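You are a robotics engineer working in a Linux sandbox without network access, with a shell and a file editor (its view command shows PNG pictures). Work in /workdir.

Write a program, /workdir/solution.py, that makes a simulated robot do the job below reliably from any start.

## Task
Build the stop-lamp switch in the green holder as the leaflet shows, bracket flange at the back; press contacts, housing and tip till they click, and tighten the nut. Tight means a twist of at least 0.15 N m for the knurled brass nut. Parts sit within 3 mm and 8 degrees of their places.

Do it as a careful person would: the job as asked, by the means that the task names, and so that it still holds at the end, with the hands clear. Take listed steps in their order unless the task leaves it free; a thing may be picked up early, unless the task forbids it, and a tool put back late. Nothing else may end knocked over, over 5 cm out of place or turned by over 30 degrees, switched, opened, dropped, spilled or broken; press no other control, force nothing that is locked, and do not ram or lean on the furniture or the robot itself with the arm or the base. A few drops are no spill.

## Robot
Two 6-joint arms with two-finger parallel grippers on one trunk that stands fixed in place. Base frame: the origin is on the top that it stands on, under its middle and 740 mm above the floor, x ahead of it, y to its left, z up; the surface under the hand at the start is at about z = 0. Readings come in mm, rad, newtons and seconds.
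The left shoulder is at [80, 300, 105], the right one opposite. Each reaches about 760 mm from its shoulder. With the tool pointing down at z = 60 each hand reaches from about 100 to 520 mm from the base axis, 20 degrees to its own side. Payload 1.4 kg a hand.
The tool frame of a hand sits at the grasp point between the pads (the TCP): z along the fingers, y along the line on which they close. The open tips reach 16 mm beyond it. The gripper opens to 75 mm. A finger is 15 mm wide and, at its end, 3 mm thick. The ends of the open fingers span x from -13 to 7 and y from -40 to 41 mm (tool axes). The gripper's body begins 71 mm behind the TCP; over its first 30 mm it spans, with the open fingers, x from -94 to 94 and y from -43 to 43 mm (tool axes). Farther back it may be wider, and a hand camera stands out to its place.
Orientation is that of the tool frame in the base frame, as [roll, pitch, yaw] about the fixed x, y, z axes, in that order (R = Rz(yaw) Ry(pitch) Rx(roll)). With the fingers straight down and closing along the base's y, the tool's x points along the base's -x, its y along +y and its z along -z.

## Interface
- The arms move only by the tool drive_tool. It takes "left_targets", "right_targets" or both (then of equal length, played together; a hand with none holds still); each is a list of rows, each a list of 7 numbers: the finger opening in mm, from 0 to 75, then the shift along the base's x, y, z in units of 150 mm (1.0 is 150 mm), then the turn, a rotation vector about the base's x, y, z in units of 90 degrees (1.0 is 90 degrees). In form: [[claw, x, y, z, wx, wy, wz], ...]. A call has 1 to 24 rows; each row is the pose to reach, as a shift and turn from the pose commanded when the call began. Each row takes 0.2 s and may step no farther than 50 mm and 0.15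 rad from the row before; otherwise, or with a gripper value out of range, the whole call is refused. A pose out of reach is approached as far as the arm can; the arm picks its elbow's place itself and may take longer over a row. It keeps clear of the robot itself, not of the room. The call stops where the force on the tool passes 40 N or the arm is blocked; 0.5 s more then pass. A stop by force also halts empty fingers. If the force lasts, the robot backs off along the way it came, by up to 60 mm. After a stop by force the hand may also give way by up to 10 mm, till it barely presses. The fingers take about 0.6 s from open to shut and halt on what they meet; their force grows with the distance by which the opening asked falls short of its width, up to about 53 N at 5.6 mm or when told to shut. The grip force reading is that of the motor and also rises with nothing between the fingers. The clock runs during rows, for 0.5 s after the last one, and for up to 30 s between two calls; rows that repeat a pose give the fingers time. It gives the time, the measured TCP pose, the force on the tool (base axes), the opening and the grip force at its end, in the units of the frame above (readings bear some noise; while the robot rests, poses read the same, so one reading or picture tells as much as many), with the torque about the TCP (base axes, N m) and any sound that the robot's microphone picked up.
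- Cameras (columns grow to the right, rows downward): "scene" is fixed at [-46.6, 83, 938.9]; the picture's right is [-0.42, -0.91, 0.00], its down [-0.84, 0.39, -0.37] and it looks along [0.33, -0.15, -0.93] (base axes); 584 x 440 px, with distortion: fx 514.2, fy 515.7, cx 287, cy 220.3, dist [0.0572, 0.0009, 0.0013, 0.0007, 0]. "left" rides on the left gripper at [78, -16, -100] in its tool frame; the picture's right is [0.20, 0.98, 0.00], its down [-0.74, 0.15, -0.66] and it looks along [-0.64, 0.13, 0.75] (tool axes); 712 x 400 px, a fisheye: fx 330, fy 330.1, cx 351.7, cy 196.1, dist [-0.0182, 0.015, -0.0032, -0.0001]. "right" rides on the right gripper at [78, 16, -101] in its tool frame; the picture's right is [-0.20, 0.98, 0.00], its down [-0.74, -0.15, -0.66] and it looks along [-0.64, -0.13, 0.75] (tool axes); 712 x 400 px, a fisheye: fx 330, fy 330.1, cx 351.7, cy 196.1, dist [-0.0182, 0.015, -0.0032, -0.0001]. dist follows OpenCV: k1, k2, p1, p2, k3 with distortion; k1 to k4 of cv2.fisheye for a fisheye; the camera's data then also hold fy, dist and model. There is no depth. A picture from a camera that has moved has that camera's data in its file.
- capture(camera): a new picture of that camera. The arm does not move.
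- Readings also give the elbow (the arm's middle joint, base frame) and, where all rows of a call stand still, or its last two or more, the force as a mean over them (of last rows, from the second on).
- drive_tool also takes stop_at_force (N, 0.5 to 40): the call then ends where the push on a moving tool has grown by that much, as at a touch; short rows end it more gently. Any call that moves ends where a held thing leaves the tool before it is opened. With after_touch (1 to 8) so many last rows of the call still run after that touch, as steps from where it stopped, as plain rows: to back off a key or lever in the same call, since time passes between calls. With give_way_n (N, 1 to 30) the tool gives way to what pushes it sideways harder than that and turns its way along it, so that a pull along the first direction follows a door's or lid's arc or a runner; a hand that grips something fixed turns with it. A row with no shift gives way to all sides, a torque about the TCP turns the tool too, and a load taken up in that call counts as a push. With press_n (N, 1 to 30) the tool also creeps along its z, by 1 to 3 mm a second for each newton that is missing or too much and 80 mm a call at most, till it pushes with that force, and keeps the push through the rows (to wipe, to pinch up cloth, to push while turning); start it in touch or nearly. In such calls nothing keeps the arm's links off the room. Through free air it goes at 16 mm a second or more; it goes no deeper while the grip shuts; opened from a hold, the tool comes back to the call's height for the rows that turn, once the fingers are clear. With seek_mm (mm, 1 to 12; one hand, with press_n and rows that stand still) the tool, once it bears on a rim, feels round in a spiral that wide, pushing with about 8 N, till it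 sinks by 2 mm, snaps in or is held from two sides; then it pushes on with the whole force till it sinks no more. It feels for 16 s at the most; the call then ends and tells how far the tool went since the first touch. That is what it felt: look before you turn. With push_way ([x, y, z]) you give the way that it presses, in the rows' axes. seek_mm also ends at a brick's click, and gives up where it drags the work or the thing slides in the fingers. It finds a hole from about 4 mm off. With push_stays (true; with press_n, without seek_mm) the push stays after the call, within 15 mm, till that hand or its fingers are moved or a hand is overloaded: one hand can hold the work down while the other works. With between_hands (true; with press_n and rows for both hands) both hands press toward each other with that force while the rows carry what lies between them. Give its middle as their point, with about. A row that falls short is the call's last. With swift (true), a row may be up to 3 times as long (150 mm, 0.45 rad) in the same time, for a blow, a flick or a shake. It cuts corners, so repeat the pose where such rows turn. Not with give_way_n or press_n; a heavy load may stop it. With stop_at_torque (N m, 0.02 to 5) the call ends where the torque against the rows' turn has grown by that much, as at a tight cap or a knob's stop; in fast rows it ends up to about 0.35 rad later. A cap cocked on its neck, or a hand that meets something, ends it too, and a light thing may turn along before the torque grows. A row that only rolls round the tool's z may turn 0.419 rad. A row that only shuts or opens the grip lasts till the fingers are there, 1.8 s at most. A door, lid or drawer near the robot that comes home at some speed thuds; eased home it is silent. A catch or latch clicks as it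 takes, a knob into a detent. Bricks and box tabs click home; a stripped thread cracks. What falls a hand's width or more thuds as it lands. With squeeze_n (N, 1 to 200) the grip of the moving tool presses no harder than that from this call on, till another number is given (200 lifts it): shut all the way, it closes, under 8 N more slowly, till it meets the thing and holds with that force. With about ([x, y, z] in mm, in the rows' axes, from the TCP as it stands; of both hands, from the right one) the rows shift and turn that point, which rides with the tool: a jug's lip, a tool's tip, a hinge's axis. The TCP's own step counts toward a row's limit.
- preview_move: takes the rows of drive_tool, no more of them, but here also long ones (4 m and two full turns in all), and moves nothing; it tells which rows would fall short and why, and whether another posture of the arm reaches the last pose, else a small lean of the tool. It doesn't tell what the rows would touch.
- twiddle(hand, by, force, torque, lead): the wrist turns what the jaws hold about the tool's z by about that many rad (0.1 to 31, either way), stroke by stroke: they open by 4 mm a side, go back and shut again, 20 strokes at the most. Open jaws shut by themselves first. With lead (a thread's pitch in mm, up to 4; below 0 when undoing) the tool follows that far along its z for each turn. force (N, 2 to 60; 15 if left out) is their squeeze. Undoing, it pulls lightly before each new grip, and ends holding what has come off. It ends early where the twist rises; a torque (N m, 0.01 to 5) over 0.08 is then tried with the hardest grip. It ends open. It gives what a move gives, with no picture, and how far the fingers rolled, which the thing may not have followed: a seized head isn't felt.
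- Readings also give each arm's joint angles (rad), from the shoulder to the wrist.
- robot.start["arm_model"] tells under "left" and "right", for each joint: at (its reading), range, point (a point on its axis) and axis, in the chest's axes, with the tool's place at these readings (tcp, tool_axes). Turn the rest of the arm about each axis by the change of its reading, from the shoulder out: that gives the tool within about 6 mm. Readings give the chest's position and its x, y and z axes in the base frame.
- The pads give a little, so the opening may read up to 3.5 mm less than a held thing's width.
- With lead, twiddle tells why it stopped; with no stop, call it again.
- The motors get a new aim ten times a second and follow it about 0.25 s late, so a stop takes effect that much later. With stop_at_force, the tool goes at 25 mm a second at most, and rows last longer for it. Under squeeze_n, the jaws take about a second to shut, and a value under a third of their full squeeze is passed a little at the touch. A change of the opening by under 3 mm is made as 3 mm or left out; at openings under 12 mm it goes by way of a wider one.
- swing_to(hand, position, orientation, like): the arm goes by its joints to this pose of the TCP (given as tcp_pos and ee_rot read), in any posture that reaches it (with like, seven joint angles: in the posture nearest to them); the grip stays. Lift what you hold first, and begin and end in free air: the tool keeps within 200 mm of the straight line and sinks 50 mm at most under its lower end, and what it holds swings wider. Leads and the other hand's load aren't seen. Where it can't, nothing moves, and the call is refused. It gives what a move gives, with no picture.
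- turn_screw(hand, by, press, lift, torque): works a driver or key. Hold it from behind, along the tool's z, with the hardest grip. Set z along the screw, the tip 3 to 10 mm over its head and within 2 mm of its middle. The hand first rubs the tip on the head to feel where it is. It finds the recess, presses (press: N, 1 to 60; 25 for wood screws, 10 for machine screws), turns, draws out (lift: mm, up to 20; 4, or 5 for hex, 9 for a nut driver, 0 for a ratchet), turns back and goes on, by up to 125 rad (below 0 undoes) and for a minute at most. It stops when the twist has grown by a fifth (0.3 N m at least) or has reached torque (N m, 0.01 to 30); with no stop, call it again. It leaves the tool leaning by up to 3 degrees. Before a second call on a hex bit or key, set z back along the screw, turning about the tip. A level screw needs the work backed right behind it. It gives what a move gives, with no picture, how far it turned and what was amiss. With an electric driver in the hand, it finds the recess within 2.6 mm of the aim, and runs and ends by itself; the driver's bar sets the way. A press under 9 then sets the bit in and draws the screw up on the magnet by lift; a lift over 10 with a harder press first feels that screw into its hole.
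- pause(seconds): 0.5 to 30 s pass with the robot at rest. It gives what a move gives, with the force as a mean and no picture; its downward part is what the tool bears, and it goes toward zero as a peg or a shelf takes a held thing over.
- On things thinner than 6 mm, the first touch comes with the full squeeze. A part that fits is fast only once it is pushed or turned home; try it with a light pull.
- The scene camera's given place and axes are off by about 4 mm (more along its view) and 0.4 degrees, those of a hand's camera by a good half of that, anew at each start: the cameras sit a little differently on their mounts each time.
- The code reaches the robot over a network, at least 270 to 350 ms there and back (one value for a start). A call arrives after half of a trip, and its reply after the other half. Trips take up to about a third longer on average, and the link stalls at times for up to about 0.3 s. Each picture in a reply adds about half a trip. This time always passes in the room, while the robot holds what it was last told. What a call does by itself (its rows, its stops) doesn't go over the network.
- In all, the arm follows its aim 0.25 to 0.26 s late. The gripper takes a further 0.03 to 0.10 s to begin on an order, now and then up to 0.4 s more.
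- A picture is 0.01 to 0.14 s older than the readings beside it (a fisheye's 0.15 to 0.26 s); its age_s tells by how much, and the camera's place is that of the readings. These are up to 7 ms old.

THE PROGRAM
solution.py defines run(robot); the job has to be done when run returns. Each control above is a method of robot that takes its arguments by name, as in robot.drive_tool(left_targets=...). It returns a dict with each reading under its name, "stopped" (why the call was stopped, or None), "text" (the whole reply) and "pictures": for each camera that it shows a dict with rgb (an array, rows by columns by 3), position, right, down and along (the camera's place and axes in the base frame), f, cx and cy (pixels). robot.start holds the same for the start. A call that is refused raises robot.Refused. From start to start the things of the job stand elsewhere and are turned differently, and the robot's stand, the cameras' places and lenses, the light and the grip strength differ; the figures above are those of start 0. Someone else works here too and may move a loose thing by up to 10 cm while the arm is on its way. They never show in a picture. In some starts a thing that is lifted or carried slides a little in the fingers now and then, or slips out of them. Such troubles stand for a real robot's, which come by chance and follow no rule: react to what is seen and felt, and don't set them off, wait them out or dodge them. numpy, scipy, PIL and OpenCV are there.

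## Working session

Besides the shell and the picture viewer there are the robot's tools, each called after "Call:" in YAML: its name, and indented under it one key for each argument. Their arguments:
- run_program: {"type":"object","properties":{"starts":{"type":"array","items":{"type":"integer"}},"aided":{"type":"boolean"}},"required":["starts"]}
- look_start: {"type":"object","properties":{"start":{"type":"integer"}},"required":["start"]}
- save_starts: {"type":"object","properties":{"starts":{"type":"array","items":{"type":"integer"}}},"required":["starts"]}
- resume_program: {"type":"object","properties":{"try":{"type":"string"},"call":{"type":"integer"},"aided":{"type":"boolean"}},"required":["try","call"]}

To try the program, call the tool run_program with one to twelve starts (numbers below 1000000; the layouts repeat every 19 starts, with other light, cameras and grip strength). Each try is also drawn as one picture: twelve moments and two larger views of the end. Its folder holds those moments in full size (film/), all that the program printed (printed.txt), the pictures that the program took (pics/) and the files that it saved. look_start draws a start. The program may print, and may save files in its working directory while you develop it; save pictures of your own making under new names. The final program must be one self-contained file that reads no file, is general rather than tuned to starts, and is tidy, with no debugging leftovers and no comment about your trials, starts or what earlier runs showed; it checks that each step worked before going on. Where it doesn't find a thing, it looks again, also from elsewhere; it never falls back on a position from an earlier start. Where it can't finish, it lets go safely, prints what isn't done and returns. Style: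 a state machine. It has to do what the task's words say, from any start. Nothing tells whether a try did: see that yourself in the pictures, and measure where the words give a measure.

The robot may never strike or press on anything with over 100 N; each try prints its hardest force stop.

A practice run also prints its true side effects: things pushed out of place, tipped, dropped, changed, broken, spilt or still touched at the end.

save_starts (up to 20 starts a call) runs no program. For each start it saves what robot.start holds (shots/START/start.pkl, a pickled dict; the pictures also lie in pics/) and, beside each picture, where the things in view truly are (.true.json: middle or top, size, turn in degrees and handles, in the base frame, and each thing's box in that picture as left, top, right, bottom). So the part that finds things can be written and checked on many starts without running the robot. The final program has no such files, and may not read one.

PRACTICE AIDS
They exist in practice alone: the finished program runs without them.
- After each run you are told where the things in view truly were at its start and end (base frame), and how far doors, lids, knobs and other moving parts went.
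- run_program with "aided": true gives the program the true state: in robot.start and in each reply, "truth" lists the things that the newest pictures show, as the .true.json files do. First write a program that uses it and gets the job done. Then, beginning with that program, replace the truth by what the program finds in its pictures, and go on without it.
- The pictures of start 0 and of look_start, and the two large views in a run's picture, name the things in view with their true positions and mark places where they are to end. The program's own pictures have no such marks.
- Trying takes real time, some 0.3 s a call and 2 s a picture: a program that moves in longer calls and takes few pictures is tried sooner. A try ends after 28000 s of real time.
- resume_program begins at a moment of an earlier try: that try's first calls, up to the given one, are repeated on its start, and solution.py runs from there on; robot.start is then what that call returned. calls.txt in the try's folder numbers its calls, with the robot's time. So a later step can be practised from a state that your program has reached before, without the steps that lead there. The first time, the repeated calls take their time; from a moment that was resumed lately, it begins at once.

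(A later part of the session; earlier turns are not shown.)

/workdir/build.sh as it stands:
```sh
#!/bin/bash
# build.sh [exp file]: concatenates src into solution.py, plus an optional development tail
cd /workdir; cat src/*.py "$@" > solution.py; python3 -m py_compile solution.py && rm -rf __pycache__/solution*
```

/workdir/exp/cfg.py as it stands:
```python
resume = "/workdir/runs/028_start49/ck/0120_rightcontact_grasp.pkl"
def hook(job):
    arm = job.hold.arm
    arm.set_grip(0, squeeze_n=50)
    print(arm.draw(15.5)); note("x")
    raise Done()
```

```bash
cd /workdir; cat src/g_plan.py; cat src/c_models.py
```

```text
# ---------------------------------------------------------------------------- choosing grips

FINGER_ENDS = np.vstack([carry(place, FINGER.corners[0]) for place in finger_places(0)])
HAND_ENDS = np.array([(97, 0, -86), (-95, 0, -71), (-95, 0, -47)])
FINGER_MARKS = [(6, 3, TIP), (1, 3, TIP), (TIP_BACK, 3, TIP), (6, 4.5, 4), (-13, 3.5, 7), (-22, 4, -2), (6, 6.5, -10)]
STOPOVER_COST = 5.0


class Site:
    """A pose in which a part is taken or left, the lift above it and how far it may fall.

    A part that is left on an edge tips over into another site.
    """

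    def __init__(self, name, kind, place, lift, drop=0.0, final=False, lean_cost=1.0, margin=3, tips_to=None):
        self.name, self.kind, self.place, self.tips_to = name, kind, place, tips_to
        self.lift, self.drop, self.final, self.lean_cost, self.margin = lift, drop, final, lean_cost, margin
        self.toll = 0 if final else STOPOVER_COST
        if tips_to:
            self.toll += 1.5 + 3 * norm(gap(place, tips_to.place)[3:])

    def holds(self, bench, arm, grips, takes):
        """The holds that pass the quick tests; takes tells whether for taking, for leaving or for both."""
        poses = np.array([grip.pose for grip in grips])
        widths = np.array([grip.width for grip in grips])
        result = []
        for place in self.kind.variants(self.place):
            tools, rooms = place @ poses, {}
            ends = (tools[:, 2, :3] @ FINGER_ENDS.T).min(axis=1) + tools[:, 2, 3]
            ends = ends - np.abs(tools[:, 2, 1]) * (widths / 2 + 2) + self.drop
            hand = (tools[:, 2, :3] @ HAND_ENDS.T).min(axis=1) + tools[:, 2, 3]
            upright = np.flatnonzero((tools[:, 2, 2] < -0.48) & (np.abs(tools[:, 2, 1]) < 0.5)
                                     & (ends > -0.3) & (hand > self.margin))
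            for index, doubt in zip(upright, self.crowding(bench, tools[upright], widths[upright])):
                tool = tools[index]
                attitude = (self, arm, *tool[:3, :2].round(2).ravel())
                if attitude not in rooms:
                    rooms[attitude] = min(arm.true.room(arm.true.guess(shifted(tool, lift * Z)) - arm.true.errors[:6])
                                          for lift in (0, self.lift))
                if rooms[attitude] > 0.01:
                    lean = np.arccos(min(1, -tool[2, 2])) / (25 * DEG)
                    cost = self.lean_cost * lean ** 2 + 6 * max(0, 0.16 - rooms[attitude]) + 2 * abs(tool[2, 1])
                    result += [Hold(attitude, grips[index], place, taking, cost, doubt) for taking in takes]
        return result

    def crowding(self, bench, tools, widths):
        """A quick guess of what the things round the site add to the cost of each pose of the tool."""
        marks = np.array([(x, side * y, z) for x, y, z in FINGER_MARKS for side in (-1, 1)])
        local = marks + np.sign(marks * Y) * (widths[:, None, None] / 2 + 3)
        points = local @ tools[:, :3, :3].transpose(0, 2, 1) + tools[:, None, :3, 3] + (4 + self.drop) * Z
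        gaps = np.full(len(tools), 8.0)
        for shape, place in bench.near(self.place[:3, 3], self.kind.size / 2 + 40, (self.name,)):
            apart = shape.distance(carry(inverse(place), points.reshape(-1, 3)))
            gaps = np.minimum(gaps, apart.reshape(-1, len(marks)).min(axis=1))
        return 0.6 * (4 - gaps).clip(0) + 4 * (gaps < -1)


class Hold:
    """One grip on a part at one site, to take it or to leave it there, and what that costs."""

    __slots__ = "attitude grip place taking site arm cost doubt checked opening drop".split()

    def __init__(self, attitude, grip, place, taking, cost, doubt):
        self.attitude, self.grip, self.place, self.taking = attitude, grip, place, taking
        self.site, self.arm = attitude[:2]
        self.cost = cost + (grip.cost if taking else self.site.toll)
        self.doubt, self.checked, self.opening, self.drop = doubt, False, grip.width + 8, 0.0

    @property
    def tool(self):
        return self.place @ self.grip.pose

    @property
    def twin(self):
        return inverse(self.site.place) @ self.place

    def check(self, bench):
        """Adds what tight room costs; infinite where the hand doesn't fit."""
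        site, tool = self.site, self.tool
        self.checked, plain, self.cost = True, self.cost, np.inf
        body = np.inf
        for lift in (0, site.lift / 2, site.lift):
            joints = self.arm.reach(shifted(tool, lift * Z))
            body = -1 if joints is None else min(body, bench.body_gap(self.arm, joints, (site.name,)))
            if body < site.margin:
                return
        other = bench.other(self.arm)
        if norm(tool[:3, 3] - other.base) < 380 and bench.arm_gap(self.arm, joints, bench.parking(other)) < 6:
            return
        shunned = sum(norm(gap(other, tool) * [1, 1, 1, 25, 25, 25]) < 14 for other in bench.shunned)
        self.cost = plain + 2.5 * shunned ** 2 + 0.15 * max(0, 15 - body) + self.fit_fingers(bench)

    def fit_fingers(self, bench):
        """Chooses the opening and the drop; gives what the lack of room round the fingers costs."""
        site, width, skip = self.site, self.grip.width, (self.site.name,)
        if self.taking and bench.finger_gap(self.tool, width + 1.5, things=[(site.kind.shape, self.place)]) < 0:
            return np.inf
        flat = np.ptp(carry(self.place, site.kind.corners)[:, 2]) < 3
        spares, best = (9, 6, 4.5) if self.taking or site.tips_to else (5, 3.6), np.inf
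        drops = np.linspace(0, site.drop, 4) if site.drop and not self.taking else [0]
        for spare, drop in itertools.product(spares, drops):
            extra = 0.25 * (spares[0] - spare) + 0.2 * drop
            if extra >= best:
                continue
            tool = shifted(self.tool, drop * Z)
            near = min(bench.finger_gap(tool, opening, skip) for opening in (width, width + spare))
            if near < (-0.3 if flat else 0.4):
                continue
            aside = min(bench.finger_gap(shifted(tool, lift * Z), width + spare, skip) for lift in (3, 8, 16))
            tips = np.vstack([carry(tool @ place, FINGER.skin(7)) for place in finger_places(width + spare)])
            unknown = bench.floor.distance(tips).min()
            extra += 0.4 * max(0, 1.5 - near) + 0.6 * max(0, 4 - aside) + 0.5 * max(0, 5 - unknown)
            if aside > 0.4 and unknown > -3 and extra < best:
                best, self.opening, self.drop = extra, width + spare, drop
        return best


def cheapest_chain(bench, holds, start, seat):
    """About the cheapest chain of holds from a site, or from a hand's grip, to the seat; and its cost.

    Holds are checked only as a chain needs them. One that disappoints casts doubt on those of its attitude.
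    """
    nodes, attitudes = {seat: 0, start: 1}, {}
    links = [(hold.site.tips_to or hold.site, (hold.arm, hold.grip))[::1 if hold.taking else -1] for hold in holds]
    tails, heads = np.int32([[nodes.setdefault(node, len(nodes)) for node in link] for link in links]).reshape(-1, 2).T
    groups = np.array([attitudes.setdefault(hold.attitude, len(attitudes)) for hold in holds])
    unchecked = np.array([not hold.checked for hold in holds])
    costs = np.array([hold.cost + hold.doubt * (not hold.checked) for hold in holds])
    for checks in range(900):
        weights, ahead = costs + unchecked * (0.4 + 0.012 * checks), np.r_[0, np.full(len(nodes) - 1, np.inf)]
        for _ in range(8):
            np.minimum.at(ahead, tails, weights + ahead[heads])
        if np.isinf(ahead[1]):
            break
        chain = []
        while not chain or heads[chain[-1]]:
            node = heads[chain[-1]] if chain else 1
            chain.append(np.where(tails == node, weights + ahead[heads], np.inf).argmin())
        if not unchecked[chain].any():
            return [holds[index] for index in chain], costs[chain].sum()
        for index in chain[-1:] + chain:
            if unchecked[index]:
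                holds[index].check(bench)
                surprise = holds[index].cost - costs[index]
                costs[index], unchecked[index] = holds[index].cost, False
                costs[unchecked & (groups == groups[index])] += np.clip(0.3 * surprise, 0, 0.7)
                if np.isinf(surprise):
                    break
    return None, np.inf


def free_spots(bench, name, kind, arm):
    """Yields bare places on the table, well apart, where this hand may leave a part for the right hand."""
    def cost(spot):
        radius = norm((spot - bench.right.base)[:2])
        room = bench.room(np.array([spot + 3 * Z]), (name,), 110) - kind.size / 2
        stretch = max(0, norm((spot - arm.base)[:2]) - 380)
        tight = 3 * max(0, 45 - room) + 0.7 * max(0, 90 - room) + 1000 * (room < 15)
        return tight + 0.6 * abs(radius - 255) + stretch + 0.15 * norm(spot - bench.holder[:3, 3])

    spots = sorted((np.array([x, y, 0.0]) for x in range(120, 420, 12) for y in range(-400, 200, 12)), key=cost)
    while spots:
        yield spots[0]
        spots = [spot for spot in spots if norm(spot - spots[0]) > 85]


def stopovers(bench, seat, arm):
    """Yields groups of sites where a part may be left on its way, the likeliest first.

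    A sheet may also lie on the rack with its head over the edge, where a hand can lean farther.
    """
    name, kind = seat.name, seat.kind
    rests = [rest for rest in kind.rests if kind.steadiness(rest) > 0.41]
    if kind.shape.sheets and "rack" in bench.things:
        rack, head = bench.things["rack"][1], heading(rests[0][:3, 2])
        edges = [(side * 11, y, np.pi * (side < 0)) for side in (-1, 1) for y in (-40, -20, 0, 20, 40)]
        edges += [(0, side * 52.4, side * np.pi / 2) for side in (-1, 1)]
        places = [rack @ pose((x, y, RACK.high[2]), turn(Z * (yaw - head))) @ rests[0] for x, y, yaw in edges]
        yield [Site(name, kind, place, 30, margin=6) for place in places
               if bench.distance(carry(place, kind.shape.skin(2)) + 5 * Z, (name,)) > 4]
    for spot in itertools.islice(free_spots(bench, name, kind, arm), 5):
        frames = [(rest, pose(spot, turn(Z * yaw))) for rest in rests for yaw in kind.yaws(rest)[::2]]
        sites = [Site(name, kind, frame @ rest, 30, drop=1.0, margin=6) for rest, frame in frames]
        yield sites
        yield [Site(name, kind, frame @ tilted, 30, drop=5.0, margin=6, tips_to=site)
               for site, (rest, frame) in zip(sites, frames) for tilted in kind.tilts(rest)]


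def best_way(bench, seat, source=None, arm=None, grip=None, toll=0.0):
    """The holds that bring a part to its seat, from a site or from a hand's grip; or None.

    Stopovers are added till the way is cheap enough. The toll is for keeping the grip to the end.
    """
    grips, arms = seat.kind.grips, (bench.right, bench.left)
    firm = [grip for grip in grips if grip.cost < FERRY_COST]
    holds = seat.holds(bench, bench.right, firm, [False]) if source else []
    if source:
        start, arm = source, arms[bool(source.place[1, 3] > bench.holder[1, 3] + 60)]
        holds += [hold for hand in arms for hold in source.holds(bench, hand, grips, [True])]
    else:
        start, holds = (arm, grip), seat.holds(bench, arm, [grip], [False]) if arm is bench.right else []
        for hold in holds:
            hold.cost += toll
    way, cost = cheapest_chain(bench, holds, start, seat)
    if cost > STOPOVER_COST + 3 and not source:
        holds += seat.holds(bench, bench.right, firm, [False])
    for count, sites in enumerate(stopovers(bench, seat, arm) if cost > STOPOVER_COST + 3 else ()):
        for site, hand in itertools.product(sites, arms):
            if norm((site.place[:3, 3] - hand.base)[:2]) < 500:
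                holds += site.holds(bench, hand, grips, [False] if site.tips_to else [True, False])
                holds += site.holds(bench, hand, [grip], [False]) if hand is arm and not source else []
        way, cost = min((way, cost), cheapest_chain(bench, holds, start, seat), key=lambda found: found[1])
        if cost < 14 + 9 * count or len(holds) > 250000:
            break
    note("way", round(cost, 1), len(holds), sum(h.checked for h in holds), *[show_hold(bench, hold) for hold in way or []])  # dev
    return way


def way_to_watch(bench, shape, place, busy):
    """Waypoints to where the left camera sees a part and the holder from the side, or None."""
    arm, target = bench.left, carry(place, np.vstack(shape.corners).mean(axis=0))
    right_tool = bench.right.true.forward(busy[0])[0]
    right_eye = carry(right_tool, bench.right.mount[:3, 3])
    covers = bench.right.solids(right_tool) + bench.near(target, 200)
    lowest = carry(place, shape.skin(3))
    lowest = lowest[lowest[:, 2] < lowest[:, 2].min() + 14]
    marks = carry(bench.holder, HOLDER.points[HOLDER.points[:, 2] > 7][::12]) + 0.5 * Z

    def merit(eye):
        shares = []
        for points in (lowest, marks):
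            hidden = np.zeros(len(points), bool)
            for thing, at in covers:
                hidden |= thing.hides(carry(inverse(at), points), carry(inverse(at), eye), -0.3)
            shares.append(1 - hidden.mean())
        across = np.sin(angle_between(eye - target, right_eye - target))
        return shares[0] * min(1, 2 * shares[1]) * across * (200 / norm(eye - target)) ** 0.7

    def framed(camera):
        seen = unit(carry(inverse(camera), [target, bench.holder[:3, 3] + 15 * Z]))
        aside = np.abs(seen[:, 0])
        return ((aside < 0.68) & (seen[:, 1] > -0.42) & (seen[:, 1] < np.minimum(0.3, 0.8 * aside - 0.08))
                & (seen[:, 2] > 0)).all()

    def free(joints):
        return all(bench.arm_gap(arm, joints, other) > 9 for other in busy) and bench.clearance(arm, joints) > 8

    toward = heading(arm.base - target)
    eyes = [target + distance * np.array([np.cos(toward + a) * np.cos(e), np.sin(toward + a) * np.cos(e), np.sin(e)])
            for distance in (200, 230, 260, 300) for a in np.arange(-40, 41, 13) * DEG
            for e in np.array([13, 21, 30, 40]) * DEG]
    camera = arm.tool @ arm.mount
    staying = merit(camera[:3, 3]) if framed(camera) and free(arm.joints) else 0
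    for value, eye in sorted(((merit(eye), eye) for eye in eyes), key=lambda e: -e[0]):
        if staying > 0.8 * value:
            break
        options = []
        for lean, spin in itertools.product(np.arange(2, 80, 9) * DEG, np.arange(-100, 101, 25) * DEG):
            rotation = arm.attitude(eye, spin, lean)
            tool = pose(eye - rotation @ arm.mount[:3, 3], rotation)
            tips = carry(tool, TIP * Z)
            if tips[2] > bench.ceiling + 12 and tips[1] > target[1] + 35 and framed(tool @ arm.mount):
                options.append((-norm((tips - right_tool[:3, 3])[:2]), tool))
        for _, tool in sorted(options, key=lambda option: option[0])[:4]:
            joints = arm.reach(tool)
            path = bench.route(arm, joints, 7) if joints is not None and free(joints) else None
            if path is not None:
                return path
    return [] if staying else None


# ---------------------------------------------------------------------------- the hands

MIRROR = np.diag([1.0, -1, 1, 1])
TIP, TIP_BACK = 16.0, -4.4


def finger_shape():
    """The finger on the tool's +y side, shut."""
    def inner(x, z):
        return np.array([x, -0.3 + 0.047 * (TIP - z), z])

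    front = [inner(6, z) for z in (TIP, -10.4, -46)]
    outer = [p + Y * thick for p, thick in zip(front, (3.25, 6.5, 19.4))]
    back = [inner(TIP_BACK, TIP), inner(-22.9, -2), inner(-55.6, -40)]
    waist, root = inner(-30.1, -10.4), [inner(6, -56), inner(-75, -56)]
    shape = Shape(1.5).path(outer).path(back).line(front[0], front[2])
    shape.line(outer[0], front[0]).line(front[0], back[0])
    shape.solid(front[:2] + outer[:2] + back[:2] + [waist, back[0] + 3 * Y, back[1] + 4 * Y, waist + 5 * Y])
    return shape.solid([front[1], outer[1], waist, waist + 5 * Y] + root + [p + 22 * Y for p in root])


def palm_shape(side):
    """The gripper's body with the fingers' heels and the wrist, and the camera on its arm."""
    y = 16 * side
    shape = Shape(12).box(96, 108, -71, -56, at=(-32, 0)).box(110, 100, -101, -71, at=(-39, 0))
    shape.box(28, 90, -71, -47, at=(-81, 0))
    shape.cone(76, 76, -150, -101, at=(-44, 0)).box(34, 36, -122, -86, at=(80, y))
    return shape.solid([(x, y + dy, z + dz) for x, z in ((-10, -135), (70, -122))
                        for dy in (-12, 12) for dz in (-14, 6)])


FINGER = finger_shape()
FINGER_SKIN = np.vstack([FINGER.skin(2)[FINGER.skin(2)[:, 2] > -4], FINGER.skin(6)])
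FINGER_OUTLINE = Shape(0.3).path([(6, 0, 0), (6, 0, TIP), (TIP_BACK, 0, TIP), (-22.9, 0, -2)]).points
CARRIAGE = Shape(20).box(100, 140, -101, -52, at=(-40, 0))
BALL_RADII = np.array([50, 42, 42, 42, 50, 70, 66, 50, 45, 45, 45, 48, 46, 48, 42])


def finger_places(opening):
    return [pose(Y * opening / 2), MIRROR @ pose(Y * opening / 2)]


# ---------------------------------------------------------------------------- fixtures

def holder_shape():
    shape = Shape(1.6).box(63.4, 89.3, 0.5, 8, "grey").box(40, 47.9, 8, 23, "green")
    shape.rim(16.75, 28.7, 23).rim(8.25, 36.2, 8, (-25.8, 0))
    for x, y in itertools.product((-22, 22), (-36, 36)):
        shape.cone(7.5, 7.5, 8, 10.9, "grey", (x, y), rims=(1,))
    return shape


def rack_shape():
    return Shape(2).box(43.7, 118.4, 0.3, 5, "grey").box(28, 110.8, 5, 21.4, "grey")


def stand_shape():
    shape = Shape(1.8).box(43.9, 120, 0.3, 4.9, "grey").box(21.9, 18, 4.9, 28, "grey", (1.1, 31.6))
    shape.cone(10.6, 10.6, 28, 33.4, "grey", (0, 31.6)).cone(16.5, 16.5, 4.9, 17, "dark", (0, -32.3))
    return shape.cone(9.4, 9.4, 17, 21.8, "dark", (0, -32.3), rims=(1,))


HOLDER, RACK, STAND = holder_shape(), rack_shape(), stand_shape()
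MAST = Shape(10).cone(106, 106, 0, 58).cone(96, 96, 58, 140).cone(56, 56, 140, 700)
FOOT = Shape(10).box(76, 204, 0, 12).cone(100, 100, 12, 110)


# ---------------------------------------------------------------------------- parts

def base_shape():
    shape = Shape(1.2).box(14, 25.9, 0, 12, "white", rims=(0,)).box(28.1, 34, 12, 14, "white")
    shape.box(24.2, 30.1, 14, 18.2, "white", rims=(1,)).cone(5.3, 5.3, 18.2, 26, "white", rims=(0,))
    shape.cone(5.3, 3, 26, 28, "white", rims=())
    return shape.rim(9.4, 4.5, 18.2, (0, 9)).rim(9.4, 4.5, 18.2, (0, -9))


def contact_shape():
    side = [(4.9, 28), (4.9, 16.2), (3.05, 16.2), (3.05, 0)]
    shape = Shape(0.8).sheet(side + [(-x, z) for x, z in side[::-1]] + side[:1], 1)
    shape.sheet([(1.5 * np.cos(a), 23.7 + 1.5 * np.sin(a)) for a in np.linspace(0, 2 * np.pi, 11)], 1)
    for half, low, high in ((4.9, 16.2, 28), (3.05, 0, 16.2)):
        shape.solid(list(itertools.product((-half, half), (-0.5, 0.5), (low, high))), "yellow")
    return shape


def spring_shape():
    return Shape(0.8).cone(8.2, 8.2, 0.2, 13.7, "dark")


def slider_shape():
    return Shape(1).box(15, 15, 0, 15.9, "yellow").ring(7.1, 15.9).ring(9.6, 0).rim(15, 15, 5.5).rim(15, 15, 8.9)


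def plunger_shape():
    shape = Shape(1).cone(4.4, 4.4, 0, 6.5, "dark", rims=(0,)).cone(10.8, 10.8, 6.5, 8.2, "dark")
    return shape.cone(5.5, 5.5, 8.2, 39.5, "dark", rims=()).cone(5.5, 3.6, 39.5, 41, "dark", rims=(1,))


def housing_shape():
    shape = Shape(1.3).box(28.2, 34.1, 0, 34.9, "blue").cone(11.6, 11.6, 34.9, 49.5, "grey", rims=(0,))
    shape.cone(11.6, 9.75, 49.5, 51, "grey", rims=(1,)).ring(5.9, 51).rim(24.6, 30.5, 0)
    for y in (-14.9, 14.9):
        shape.box(16.2, 2, 34.9, 36.6, "blue", (0, y), rims=(1,))
    return shape


def bracket_shape():
    """The origin lies under the hole; the flange hangs down on the +x side."""
    profile = [(-14, 0), (-14, 2), (18, 2), (18, -20.1), (16, -20.1), (16, 0), (-14, 0)]
    shape = Shape(1.2).ring(12, 2)
    for y in (-13, 13):
        shape.path([(x, y, z) for x, z in profile])
    for x, z in profile[:5]:
        shape.line((x, -13, z), (x, 13, z))
    shape.solid(list(itertools.product((-14, 18), (-13, 13), (0, 2))), "yellow")
    return shape.solid(list(itertools.product((16, 18), (-13, 13), (-20.1, 2))), "yellow")


def washer_shape():
    return Shape(1.2).cone(23.8, 23.8, 0, 2, "grey").ring(12.5, 2)


def nut_shape():
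    return Shape(1.2).cone(23.9, 23.9, 0, 8.8, "yellow").ring(11.7, 8.8)


def tip_shape():
    shape = Shape(1).cone(13.2, 13.2, 0, 10.5, "red", rims=(0,)).ring(6, 0)
    return shape.cone(13.2, 11.2, 10.5, 11.6, "red", rims=(1,))


class Grip:
    """A pose of the tool in a part's frame, and the part's width between the fingers."""

    def __init__(self, place, width, cost=0.0):
        self.pose, self.width, self.cost = place, width, cost

    def near(self, other):
        return (norm(carry(self.pose, TIP * Z) - carry(other.pose, TIP * Z)) < 3
                and angle_between(self.pose[:3, 2], other.pose[:3, 2]) < 7 * DEG)


def pinch(axis, point, pitch, depth):
    """The pose of a tool that closes along an axis, with its tips some depth beyond a point."""
    along = turn(axis * pitch) @ (-Y if axis is Z else -Z)
    axes = np.c_[np.cross(axis, along), axis, along]
    return pose(point + (depth - TIP) * along - 0.8 * axes[:, 0], axes)


def skim(axis, point, pitch, up, thickness):
    """A pinch on a flat thing, with the fingers' lowest corner down on the surface that it lies on."""
    tool = pinch(axis, point, pitch, 0)
    outline = carry(tool, FINGER_OUTLINE)
    heights = outline @ up - (outline @ up).min()
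    middle = outline[heights < thickness].mean(axis=0)
    return shifted(tool, point - middle + up * (heights[heights < thickness].mean() + 0.1 - thickness / 2))


class Kind:
    """A kind of thing: its shape, colour and symmetry, how it can lie and how it can be held.

    A pinch is a closing axis, the width along it and the points, best first, to close on.
    A thin thing has a direction and its thickness in that direction.
    """

    def __init__(self, shape, tint, fold, centre, pinches=(), flips=False, thin=None):
        self.shape, self.tint, self.fold, self.flips = shape, tint, fold, flips
        self.centre = np.array(centre, float)
        self.corners = np.vstack(shape.corners)
        self.size = 2 * np.linalg.norm(self.corners - self.centre, axis=1).max()
        self.rests = [rest for rest in self.find_rests() if self.steadiness(rest) > (1 if shape.sheets else 0.09)]
        pitches = np.arange(-24, 24) * 7.5 * DEG
        self.grips = [Grip(pinch(axis, point, pitch, depth), width, 0.4 * rank + cost + 2 * (axis is Z))
                      for axis, width, points in pinches for rank, point in enumerate(points)
                      for depth, cost in ((4.5, 0), (2.5, 0.4), (0.9, 1.5)) for pitch in pitches]
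        if thin is None:
            self.grips = [grip for grip in self.grips if carry(inverse(grip.pose), self.corners)[:, 2].min() < TIP - 3.3]
            for grip in self.grips if fold == 0 else ():
                grip.cost += 1.8 * max(0, abs(grip.pose[2, 0]) - 0.5) * max(0, 8 - self.bite(grip.pose))
        else:
            across, thickness = thin
            self.grips += [Grip(skim(axis, point, pitch, up, thickness), width, 1.4 + 0.4 * rank)
                           for axis, width, points in pinches for rank, point in enumerate(points)
                           for up in (across, -across) for pitch in pitches
                           if pinch(axis, point, pitch, 0)[:3, 2] @ up < (-0.85 if thickness < 3 else -0.6)]

    def bite(self, tool):
        """The length of the thing's axis that lies between the fingers."""
        x, _, z = carry(inverse(tool), np.arange(0.25, self.shape.high[2], 0.5)[:, None] * Z).T
        return 0.5 * ((z < TIP) & (x < 6) & (x > TIP_BACK + z - TIP)).sum()

    def variants(self, place):
        """The poses that are the same as this one to the eye."""
        if self.fold == 0 and abs(place[2, 2]) < 0.9:
            level = place[:3, :3].T @ np.cross(Z, place[:3, 2])
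            return [place @ spun(Z, heading(level)) @ twin for twin in self.twins(2)]
        return [place @ twin for twin in self.twins(24)]

    def twins(self, steps=1):
        """The turns that leave the thing looking the same; a round one has as many as asked."""
        count = self.fold or steps
        turns = [spun(Z, 2 * np.pi * index / count) for index in range(count)]
        over = pose(self.centre) @ spun(X, np.pi) @ pose(-self.centre)
        return turns + [over @ t for t in turns] * self.flips

    def find_rests(self):
        """Poses on the plane z = 0 that the thing keeps, the most upright first."""
        hull = ConvexHull(self.corners).equations
        depths = -(hull[:, :3] @ self.centre + hull[:, 3])
        downs = []
        for plane, depth in sorted(zip(hull, depths), key=lambda pair: pair[0][2]):
            foot = self.centre + depth * plane[:3]
            stable = (hull[:, :3] @ foot + hull[:, 3]).max() < 0.01
            alike = [twin[:3, :3] @ plane[:3] for twin in self.twins(64)]
            if stable and all(angle_between(a, b) > 9 * DEG for a in alike for b, _ in downs):
                downs.append((plane[:3], depth))
        rests = []
        for down, depth in downs:
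            rotation = turn_onto(down, -Z) if down[2] < 0.999 else turn(X * np.pi)
            rests.append(pose(depth * Z - rotation @ self.centre, rotation))
        return rests

    def steadiness(self, rest):
        """The tilt that a resting thing takes without falling over; a round one may roll."""
        corners = carry(rest, self.corners)
        feet = corners[corners[:, 2] < 0.25][:, :2]
        if self.fold == 0 and abs(rest[2, 2]) < 0.5:
            return np.ptp(feet, axis=0).max() / self.size
        margin = cv2.pointPolygonTest(cv2.convexHull(np.float32(feet)), (0.0, 0.0), True)
        return margin / carry(rest, self.centre)[2]

    def tilts(self, rest):
        """Poses, standing on an edge, from which the thing falls back into a rest."""
        corners, height = carry(rest, self.corners), carry(rest, self.centre)[2]
        feet, across = corners[corners[:, 2] < 0.25], heading(rest[:3, np.abs(rest[2, :3]).argmin()])
        poses = []
        for way in (turn(Z * (across + quarter * np.pi / 2)) @ X for quarter in range(4)):
            most = min(50 * DEG, np.arctan2((feet @ way).max(), height) - 13 * DEG)
            for angle in [16 * DEG] * int(most > 25 * DEG) + [most] * int(most > 8 * DEG):
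                tilted = spun(np.cross(Z, way), angle) @ rest
                poses.append(shifted(tilted, -carry(tilted, self.corners)[:, 2].min() * Z))
        return poses

    def play(self, place, tilt):
        """How far a resting thing may be tilted and turned from a pose; a sheet stands only in a slot."""
        if self.shape.sheets and place[2, 2] > 0.9:
            return [min(tilt, 0.01)] * 2 + [0.01]
        return [tilt, tilt, 0.15 if self.fold else 0.002 + 0.13 * norm(place[:2, 2])]

    def yaws(self, rest):
        """The turns about the vertical that make a rest look different."""
        period = 2 * np.pi
        if abs(rest[2, 2]) > 0.99:
            period = period / self.fold if self.fold else 0.1
        elif self.flips:
            period = np.pi
        return np.arange(0, period - 0.01, 10 * DEG)


def on_axis(*heights):
    return [height * Z for height in heights]


BRACKET_POINTS = [(20.3, 0, -2.5), (17, 0, -2), (19, 0, 1), (15, 0, 1), (9, 0, 1), (17, 0, -12)]
KINDS = {
    "base": Kind(base_shape(), "white", 2, (0, 0, 13), [(X, 28.1, on_axis(17.5, 13)), (Y, 34, on_axis(17.5, 13))]),
    "contact": Kind(contact_shape(), "yellow", 2, (0, 0, 16.2), [(X, 9.8, on_axis(24.5)), (Z, 28, on_axis(14))], thin=(Y, 1)),
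    "spring": Kind(spring_shape(), "dark", 0, (0, 0, 6.95), [(X, 8.2, on_axis(13.7, 10, 7)), (Z, 13.5, on_axis(7))], flips=True),
    "slider": Kind(slider_shape(), "yellow", 4, (0, 0, 8), [(X, 15, on_axis(11, 8)), (Z, 15.9, on_axis(8))]),
    "plunger": Kind(plunger_shape(), "dark", 0, (0, 0, 20), [(X, 5.5, on_axis(31, 25))], thin=(Y, 5.5)),
    "housing": Kind(housing_shape(), "blue", 2, (0, 0, 22), [(X, 28.2, on_axis(25)), (Y, 34.1, on_axis(25))]),
    "bracket": Kind(bracket_shape(), "yellow", 1, (8.3, 0, -3.4),
                    [(Y, 26, BRACKET_POINTS), (-Y, 26, BRACKET_POINTS), (X, 32, [(2, 8, 1), (2, -8, 1)])]),
    "washer": Kind(washer_shape(), "grey", 0, (0, 0, 1), [(X, 23.8, on_axis(1))], flips=True, thin=(Z, 2)),
    "nut": Kind(nut_shape(), "yellow", 0, (0, 0, 4.4), [(X, 23.9, on_axis(6, 4.4)), (Z, 8.8, on_axis(4.4))], flips=True),
    "tip": Kind(tip_shape(), "red", 0, (0, 0, 6), [(X, 13.2, on_axis(7.5, 6)), (Z, 11.6, on_axis(5.8))]),
    "rack": Kind(RACK, "grey", 2, (0, 0, 10)),
    "stand": Kind(STAND, "grey", 1, (0, 0, 5))}

# Grips that cost this much serve only to fetch a part from a tight place, as the housing by its neck.
FERRY_COST = 6.0
KINDS["housing"].grips += [Grip(pinch(turn(Z * yaw) @ X, 45 * Z, pitch, 4.5), 11.6, FERRY_COST)
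                           for yaw in np.arange(0, 180, 15) * DEG for pitch in np.arange(-6, 7) * 7.5 * DEG]
```

```bash
cd /workdir; cat src/d_arm.py
```

```text
# ---------------------------------------------------------------------------- arms

JOINTS = [0, 1, 3, 4, 5, 6]
FINGERS_DOWN = np.diag([-1.0, 1, -1])
POSE_WEIGHT = np.array([1, 1, 1, 150, 150, 150])


class Stopped(Exception):
    """The robot ended a move early."""


class Chain:
    """An arm's kinematics, as the robot reads them or with their errors.

    The errors are the joints' zeros, the sag of three joints, the tool's seat and the base's place.
    """

    SPREAD = np.array([0.03] + [0.035] * 5 + [0.008] * 3 + [1.0, 1.0, 2.0] + [0.005] * 3 + [8.0] * 2)

    def __init__(self, start, side):
        model = start["arm_model"][side]
        chest = np.array(start["chest position"], float).round()
        self.home = np.array(model["at"])[JOINTS]
        self.limits = np.array(model["range"])[JOINTS]
        self.points = np.array(model["point"])[JOINTS] + chest
        self.axes = unit(np.array(model["axis"])[JOINTS])
        self.tool = pose(model["tcp"] + chest,
                         Rotation.from_matrix(np.array(model["tool_axes"]).T).as_matrix())
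        self.errors = None

    def links(self, joints):
        """The tool's pose, and each joint's axis and a point on it."""
        rotation, shift, axes, points = np.eye(3), np.zeros(3), [], []
        for axis, point, angle in zip(self.axes, self.points, joints - self.home):
            axes.append(rotation @ axis)
            points.append(rotation @ point + shift)
            rotation = rotation @ turn(axis * angle)
            shift = points[-1] - rotation @ point
        return pose(shift, rotation) @ self.tool, np.array(axes), np.array(points)

    def plain(self, joints):
        tool, axes, points = self.links(joints)
        return tool, np.vstack([np.cross(axes, tool[:3, 3] - points).T, axes.T])

    def actual(self, joints):
        """The angles at which the joints truly stand."""
        sag = self.errors[6:9] * self.plain(joints)[1][2, 1:4] / 300
        return joints + self.errors[:6] + np.r_[0, sag, 0, 0]

    def forward(self, joints):
        """The tool's pose and its Jacobian."""
        if self.errors is None:
            return self.plain(joints)
        tool, jacobian = self.plain(self.actual(joints))
        tool = tool @ pose(self.errors[9:12], turn(self.errors[12:15]))
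        return shifted(tool, np.r_[self.errors[15:], 0]), jacobian

    def guess(self, tool):
        """Joint angles from the arm's build, good enough to start from."""
        base, shoulder, elbow, wrist, cross, flange = self.points
        centre = np.r_[flange[:2], cross[2]]
        aim = carry(tool @ inverse(self.tool), centre) - base
        swing = heading(aim)
        local = turn(-Z * swing) @ tool[:3, :3] @ self.tool[:3, :3].T
        pitch = np.arctan2(local[0, 2], local[2, 2])
        roll, spin = -np.arcsin(np.clip(local[1, 2], -1, 1)), np.arctan2(local[1, 0], local[1, 1])
        aim = np.array([norm(aim[:2]), 0, aim[2]]) + base - shoulder - turn(Y * pitch) @ (centre - wrist)
        aim, upper, fore = aim[::2], (elbow - shoulder)[::2], (wrist - elbow)[::2]
        a, b = norm(upper), norm(fore)
        bend = np.arccos(np.clip((aim @ aim - a * a - b * b) / (2 * a * b), -1, 1))
        first = heading(upper) - heading(aim) - np.arctan2(b * np.sin(bend), a + b * np.cos(bend))
        second = bend - heading(upper) + heading(fore)
        signs = np.sign((self.axes * [Z, Y, Y, Y, X, Z]).sum(axis=1))
        return self.home + signs * [swing, first, second, wrap(pitch - first - second), roll, spin]

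    def solve(self, tool, joints=None):
        """The joint angles for a tool pose, limits aside; None where there are none."""
        joints = self.guess(tool) if joints is None else joints
        for _ in range(10):
            reached, jacobian = self.forward(joints)
            miss = gap(tool, reached) * POSE_WEIGHT
            if np.abs(miss).max() < 0.02:
                return joints
            weighted = jacobian * POSE_WEIGHT[:, None]
            step = np.linalg.solve(weighted.T @ weighted + 4 * np.eye(6), weighted.T @ miss)
            joints = joints + step * min(1, 0.4 / np.abs(step).max())
        return None

    def room(self, joints):
        """How far the joints are from their nearest limit."""
        if joints is None:
            return -1.0
        return float(min((joints - self.limits[:, 0]).min(), (self.limits[:, 1] - joints).min()))


class Arm:
    """One arm: where its hand truly is, what it was last told, and its moves."""

    FRICTION = np.array([1, 4, 2.5, 6.5, 7.5, 8]) * 1e-3
    MOST_LAG = np.array([25, 35, 40, 45, 40, 45]) * 1e-3
    JOINT_STIFFNESS = np.array([300, 420, 280, 15, 15, 15]) * 1e3
    READ_NOISE = 1.5e-3
    MARGIN = 0.04
    LEAST_BEND = 0.7

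    def __init__(self, robot, side):
        self.robot, self.side, self.reply = robot, side, robot.start
        self.sign = 1 if side == "right" else -1
        self.told, self.true = Chain(robot.start, side), Chain(robot.start, side)
        self.true.errors = np.zeros(len(Chain.SPREAD))
        self.true.limits[2, 0] = self.LEAST_BEND
        self.base = self.told.points[0]
        self.palm = palm_shape(self.sign)
        lens = np.array([[-0.2031, -0.7385, -0.643], [0.9792, -0.1533, -0.1332], [0, -0.6565, 0.7543]])
        if side == "left":
            lens = np.diag([1, -1, 1]) @ lens @ np.diag([-1, 1, 1])
        self.mount = pose([78.2, 16.2 * self.sign, -98.5], Rotation.from_matrix(lens).as_matrix())
        self.read = self.told.home.copy()
        self.command = self.read.copy()
        self.bias, self.way, self.jitter = np.zeros((3, 6))
        self.grip, self.opening = 75.0, 75.0
        self.sightings, self.sounds = [], ""

    @property
    def joints(self):
        return self.read + self.bias

    @property
    def tool(self):
        return self.true.forward(self.joints)[0]

    @property
    def force(self):
        return np.array(self.reply[self.side + "_contact_force"], float)

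    @property
    def twist(self):
        """The torque about the vertical that the tool meets."""
        return float(self.reply[self.side + "_wrist_torque"][2])

    def solids(self, tool=None, opening=None):
        tool = self.tool if tool is None else tool
        places = finger_places(self.opening if opening is None else opening)
        return [(FINGER, tool @ place) for place in places] + [(self.palm, tool)]

    def balls(self, joints):
        """Centres of the balls, with BALL_RADII, that cover the links from the shoulder to the wrist."""
        _, axes, points = self.true.links(self.true.actual(joints))
        shoulder, elbow, wrist, cross, flange = points[1:] + np.r_[self.true.errors[15:], 0]
        ahead = unit(wrist - elbow)
        crest = elbow + 30 * ahead + 55 * np.cross(ahead, axes[2])
        shares = np.linspace(0, 1, 6)[:, None]
        return np.vstack([shoulder + shares * (elbow - shoulder), crest + shares * (wrist - crest),
                          cross, cross - 36 * self.sign * axes[4], flange])

    def reach(self, tool, joints=None):
        """The joint angles that truly bring the tool to a pose, or None."""
        if joints is None and self.true.room(self.true.guess(tool)) < -0.2:
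            return None
        joints = self.true.solve(tool, joints)
        return joints if self.true.room(joints) > self.MARGIN else None

    def attitude(self, point, spin, lean=0.0, tilt=0.0):
        """A tool orientation, told against the line from the arm's base to a point."""
        return (turn(Z * heading(point - self.base)) @ turn(-Y * lean) @ turn(X * tilt)
                @ turn(Z * spin) @ FINGERS_DOWN)

    # ------------------------------------------------------------------------ seeing

    def take(self, reply):
        self.reply = reply
        self.sounds += str(reply.get("heard") or "")
        self.opening = float(reply[self.side + "_opening"])
        angles = np.array(reply[self.side + "_joint angles"], float)[JOINTS]
        tool = pose(reply[self.side + "_tcp_pos"],
                    Rotation.from_euler("xyz", reply[self.side + "_ee_rot"]).as_matrix())
        solved = self.told.solve(tool, angles)
        self.read = angles if solved is None else (angles + solved) / 2
        return reply

    def look(self):
        """A picture from the hand's camera, placed by the calibrated readings."""
        view = View(self.robot.capture(camera=self.side)["pictures"][self.side])
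        view.arm, view.joints = self, self.read.copy()
        view.pose = self.tool @ self.mount
        view.hand = self.solids(inverse(self.mount))[:2] + [(CARRIAGE, inverse(self.mount))]
        return view

    def fit_mount(self, views):
        """Finds the camera's seat on the hand from the fingers in (view, opening) pairs."""
        def gather(place, reach, afresh):
            terms = []
            for view, opening in views:
                view.pose, view.hand = place, []
                fingers = [(FINGER, at) for at in finger_places(opening)]
                for (_, at), other in zip(fingers, fingers[::-1]):
                    world, offsets, weights, slopes, clear = edge_terms(view, at, *view.seen_edges(FINGER, at, [other]), reach)
                    terms.append((world, offsets, weights, -slopes, clear))
            return terms

        ray = unit(TIP * Z - self.mount[:3, 3])
        starts = [shifted(self.mount, depth * ray + [0, y, z])
                  for depth in (-7, 0, 7) for y in (-3, 0, 3) for z in (-4, 0, 4)]
        fit = max((solve_pose(start, self.mount, stiffness(5, 0.003), gather, WIDE) for start in starts),
                  key=lambda fit: fit.agreement)
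        self.mount = fit.pose
        return fit.agreement

    def calibrate(self):
        """Fits the chain's errors to all sightings of the fixtures."""
        for robust in (np.inf, 60, 25, 25):
            normal = np.diag(1 / Chain.SPREAD ** 2)
            pull = -normal @ self.true.errors
            for joints, camera, information in self.sightings:
                tool, jacobian = self.true.forward(joints)
                lever = np.eye(6)
                lever[:3, 3:] = np.cross(np.eye(3), camera[:3, 3] - tool[:3, 3]).T
                slopes = lever @ np.c_[jacobian, jacobian[:, 1:4] * jacobian[2, 1:4] / 300,
                                       np.kron(np.eye(2), tool[:3, :3]), np.eye(6)[:, :2]]
                play = slopes[:, :6] * self.READ_NOISE
                weight = np.linalg.inv(np.linalg.inv(information + stiffness(50, 1)) + play @ play.T
                                       + np.linalg.inv(stiffness(0.15, 0.0005)))
                miss = gap(camera, tool @ self.mount)
                weight = weight / (1 + miss @ weight @ miss / robust)
                normal, pull = normal + slopes.T @ weight @ slopes, pull + slopes.T @ weight @ miss
            self.true.errors = self.true.errors + np.linalg.solve(normal, pull)
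        self.bias = np.zeros(6)

    def learn(self, view, information):
        """Takes the hand's pose from a view whose camera was fitted to the fixtures."""
        if all(np.abs(view.joints - sighting[0]).max() > 0.1 for sighting in self.sightings):
            self.sightings.append((view.joints, view.pose, information))
            self.calibrate()
        joints = self.true.solve(view.pose @ inverse(self.mount), self.joints)
        if joints is not None and np.array_equal(view.joints, self.read):
            self.bias = joints - self.read

    def correct(self, shift):
        """Takes note that the hand is somewhat off the place where it was thought to be."""
        self.bias = self.bias + np.linalg.lstsq(self.true.forward(self.joints)[1], np.r_[shift, 0, 0, 0], rcond=1e-5)[0]

    # ------------------------------------------------------------------------ moving

    def rows(self, commands):
        origin = self.told.plain(self.command)[0]
        steps = [gap(self.told.plain(command)[0], origin) for command in commands]
        return [[float(v) for v in (self.grip, *step[:3] / 150, *step[3:] / (np.pi / 2))] for step in steps]

    def send(self, commands, **options):
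        """Plays joint commands as rows; raises Stopped if the robot ends the move early."""
        low, high = self.told.limits[:, 0] + 0.004, self.told.limits[:, 1] - 0.004
        commands = [np.clip(command, low, high) for command in commands]
        for first in range(0, len(commands), 22):
            batch = commands[first:first + 22]
            reply = self.take(self.robot.drive_tool(**{self.side + "_targets": self.rows(batch)}, **options))
            trace(self, batch)  # dev
            self.command = batch[-1]
            amiss = reply["stopped"] or next((key for key in reply if "out of reach" in key or "leant" in key), None)
            if amiss:
                self.forget_command()
                raise Stopped(amiss)

    def forget_command(self):
        self.command, self.way, self.jitter = self.read.copy(), np.zeros(6), np.zeros(6)

    def spread(self, commands, pace):
        """Fills in rows between the commands, so that no row is longer than pace."""
        rows, last = [], self.command
        for command in commands:
            moves = np.array([self.told.plain(last + share * (command - last))[1] @ (command - last)
                              for share in (0, 0.5, 1)])
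            count = int(np.ceil(max(np.linalg.norm(moves[:, :3], axis=1).max() / pace,
                                    np.linalg.norm(moves[:, 3:], axis=1).max() / 0.13,
                                    np.abs(command - last)[:3].max() / 0.1, 1e-3)))
            rows += [last + (command - last) * (i + 1) / count for i in range(count)]
            last = command
        return rows

    def travel(self, waypoints, pace=36):
        """Goes through joint waypoints in free air."""
        self.bias, self.jitter = np.zeros((2, 6))
        for a, b in zip([self.command] + waypoints, waypoints):
            self.way = np.where(np.abs(b - a) > 2 * self.FRICTION, np.sign(b - a), self.way)
        rows = self.spread(waypoints, pace)
        self.send(rows + [rows[-1]])
        if (np.abs(self.command - self.read) > self.MOST_LAG).any():
            note("anchor", self.side, ((self.command - self.read) * 1e3).round(1), self.reply["text"][-300:])  # dev
            self.forget_command()

    def line(self, tool, stride):
        """Joint waypoints along the straight line to a pose, as far as it is within reach."""
        waypoints = [self.joints - self.jitter]
        origin = self.true.forward(waypoints[0])[0]
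        step = gap(tool, origin)
        count = int(np.ceil(max(norm(step[:3]) / stride, norm(step[3:]) / 0.1, 1e-3)))
        for index in range(count):
            joints = self.true.solve(nudged(origin, step * (index + 1) / count), waypoints[-1])
            if self.true.room(joints) < 0:
                break
            waypoints.append(joints)
        return waypoints

    def glide(self, tool, trust=0.6, stride=4):
        """Goes straight to a pose near by, leading each joint across its friction where it turns.

        The arm jitters round its aim, so the next move makes up for only a share of the miss.
        """
        waypoints = self.line(tool, stride)
        rows, lead, mark = [], self.command - waypoints[0], waypoints[0]
        for joints in waypoints[1:]:
            moved = ((joints - mark) * self.way > 0) | (np.abs(joints - mark) > 0.2 * self.FRICTION)
            way = np.where(moved, np.sign(joints - mark), self.way)
            lead = lead + (way - self.way) * self.FRICTION
            self.way, mark = way, np.where(moved, joints, mark)
            rows.append(mark + lead)
        if rows:
            rows = self.spread(rows, 45)
            self.send(rows + [rows[-1]])
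            self.jitter = (1 - trust) * (self.joints - mark)

    def miss(self, tool, point):
        """How far a point that rides with the tool is from where a tool pose would put it."""
        return carry(tool, point) - carry(self.tool, point)

    def settle(self, tool, tolerance=0.7):
        """Goes to a pose again and again till the fingertips rest close to it; gives their miss."""
        held_up = 0
        for trust in (0.7, 0.5, 0.5, 0.4, 0.4, 0.4):
            miss = self.miss(tool, TIP * Z)
            held_up = held_up + 1 if miss[2] < -1.6 else 0
            if held_up > 2 or (norm(miss) < tolerance and norm(gap(tool, self.tool)[3:]) < 0.025):
                break
            self.glide(tool, trust)
            tolerance += 0.04
        return self.miss(tool, TIP * Z)

    def lower(self, tool, point, first, last, stride, trust=0.0, slack=2.15):
        """Sinks from one height above a pose to another; False where a point of the tool is held up.

        Misses are made up for only while the tool is still above the pose.
        """
        count, lag = int(np.ceil(max(0, first - last) / stride)), 0.0
        for height in np.linspace(last, first, count + 1)[::-1]:
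            aim = shifted(tool, height * Z)
            self.glide(nudged(aim, self.yielding(min(0, 0.8 - lag))), trust * (height > 0.5))
            moved(pose(carry(aim, point)), pose(carry(self.tool, point)), self.force)  # dev
            lag = -self.miss(aim, point)[2]
            if lag + 0.25 * np.clip(self.force[2], 0, 6) > slack:
                return False
        return True

    def draw(self, rise):
        """Pulls the tool straight up in short steps, for a thing in a slot; False if that holds it back.

        A thing that sticks is eased and pulled again for as long as it comes.
        """
        start, height, eased = self.tool, 0.0, -9.0
        while height > eased + 0.7:
            eased, lag = height, 0.0
            for _ in range(5):
                aim = shifted(start, (height + min(13, 6 + 0.7 * lag)) * Z)
                self.glide(nudged(aim, self.yielding(lag + 1.5)), 0.0)
                moved(aim, self.tool, self.force)  # dev
                height, lag = self.tool[2, 3] - start[2, 3], max(0, aim[2, 3] - self.tool[2, 3])
                if height > rise and lag < 7:
                    return True
            self.glide(shifted(start, (height - 2) * Z), 0.0)
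            height = self.tool[2, 3] - start[2, 3]
        return False

    def load(self, force):
        """How far the command must lead the joints for the tool to push with a force."""
        return self.true.forward(self.joints)[1][:3].T @ force / self.JOINT_STIFFNESS

    def yielding(self, lag):
        """How far aside the aim has to lie for a tool that lags below it to pull straight up."""
        give = self.true.forward(self.joints)[1] @ self.load(Z)
        return give * [1, 1, 0, 1, 1, 1] * lag / give[2]

    def set_grip(self, opening, **options):
        self.grip = float(np.clip(opening, 0, 75))
        self.send([self.command] * 3, **options)
```

```bash
cd /workdir; ./build.sh exp/devtail.py; : > exp/cfg.py; W=220 ./lg 028 44 | grep -v EXTRA | grep -n "SCATTER\|TROUBLE" | head -40; echo; W=220 ./lg 028 48 | grep -v EXTRA | grep -n "SCATTER\|TROUBLE" | head -40; echo;  W=220 ./lg 028 55 | grep -v EXTRA | grep -n "SCATTER\|TROUBLE" | head -40
```

```text
1:[0] SCATTER 5 ['bracket', 'nut', 'right contact', 'slider']
59:[128] SCATTER drop right contact <-16.6 68.3 55.2 t1 y-179>
60:[128] TROUBLE align test drop
184:[337] TROUBLE insert it jams at the entry
217:[395] TROUBLE plan no grip fits
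226:[414] TROUBLE plan no grip fits
234:[426] TROUBLE plan no grip fits
244:[440] TROUBLE plan no grip fits
264:[474] SCATTER drop slider <-197.6 36.2 103.9 t4 y75>
265:[474] TROUBLE align test drop
367:[653] SCATTER drop bracket <-151.3 -8.6 49.3 t42 y126>
368:[653] TROUBLE put_down test drop
444:[787] TROUBLE grasp the fingers didn't close on it as planned
494:[876] TROUBLE find it is nowhere to be seen
544:[964] TROUBLE find it is nowhere to be seen

1:[0] SCATTER 1 ['bracket', 'left contact', 'slider', 'tip']
86:[170] SCATTER drop left contact <-9.0 82.0 55.7 t1 y179>
87:[170] TROUBLE align test drop
176:[329] SCATTER drop slider <-52.0 66.7 60.9 t1 y125>
177:[329] TROUBLE align test drop
299:[550] SCATTER drop bracket <-21.4 -68.3 142.7 t30 y-55>
300:[550] TROUBLE put_down test drop
339:[619] TROUBLE grasp the fingers didn't close on it as planned
390:[705] TROUBLE find it is nowhere to be seen
441:[793] TROUBLE find it is nowhere to be seen

1:[0] SCATTER 4 ['base', 'plunger', 'spring', 'washer']
38:[84] SCATTER drop base <-118.9 117.7 56.0 t6 y92>
39:[84] TROUBLE align test drop
76:[148] TROUBLE take the fingers can't get down beside it
115:[223] TROUBLE grasp the fingers didn't close on it as planned
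117:[225] TROUBLE recover the right forearm leant on something, up to 17 N
119:[226] TROUBLE recover the right forearm leant on something, up to 18 N
121:[227] TROUBLE recover the right forearm leant on something, up to 20 N
123:[228] TROUBLE recover the right forearm leant on something, up to 18 N
125:[229] TROUBLE recover the right forearm leant on something, up to 16 N
127:[230] TROUBLE recover the right forearm leant on something, up to 15 N
129:[231] TROUBLE recover the right forearm leant on something, up to 15 N
131:[232] TROUBLE recover the right forearm leant on something, up to 15 N
134:[233] TROUBLE park the right forearm leant on something, up to 15 N
```

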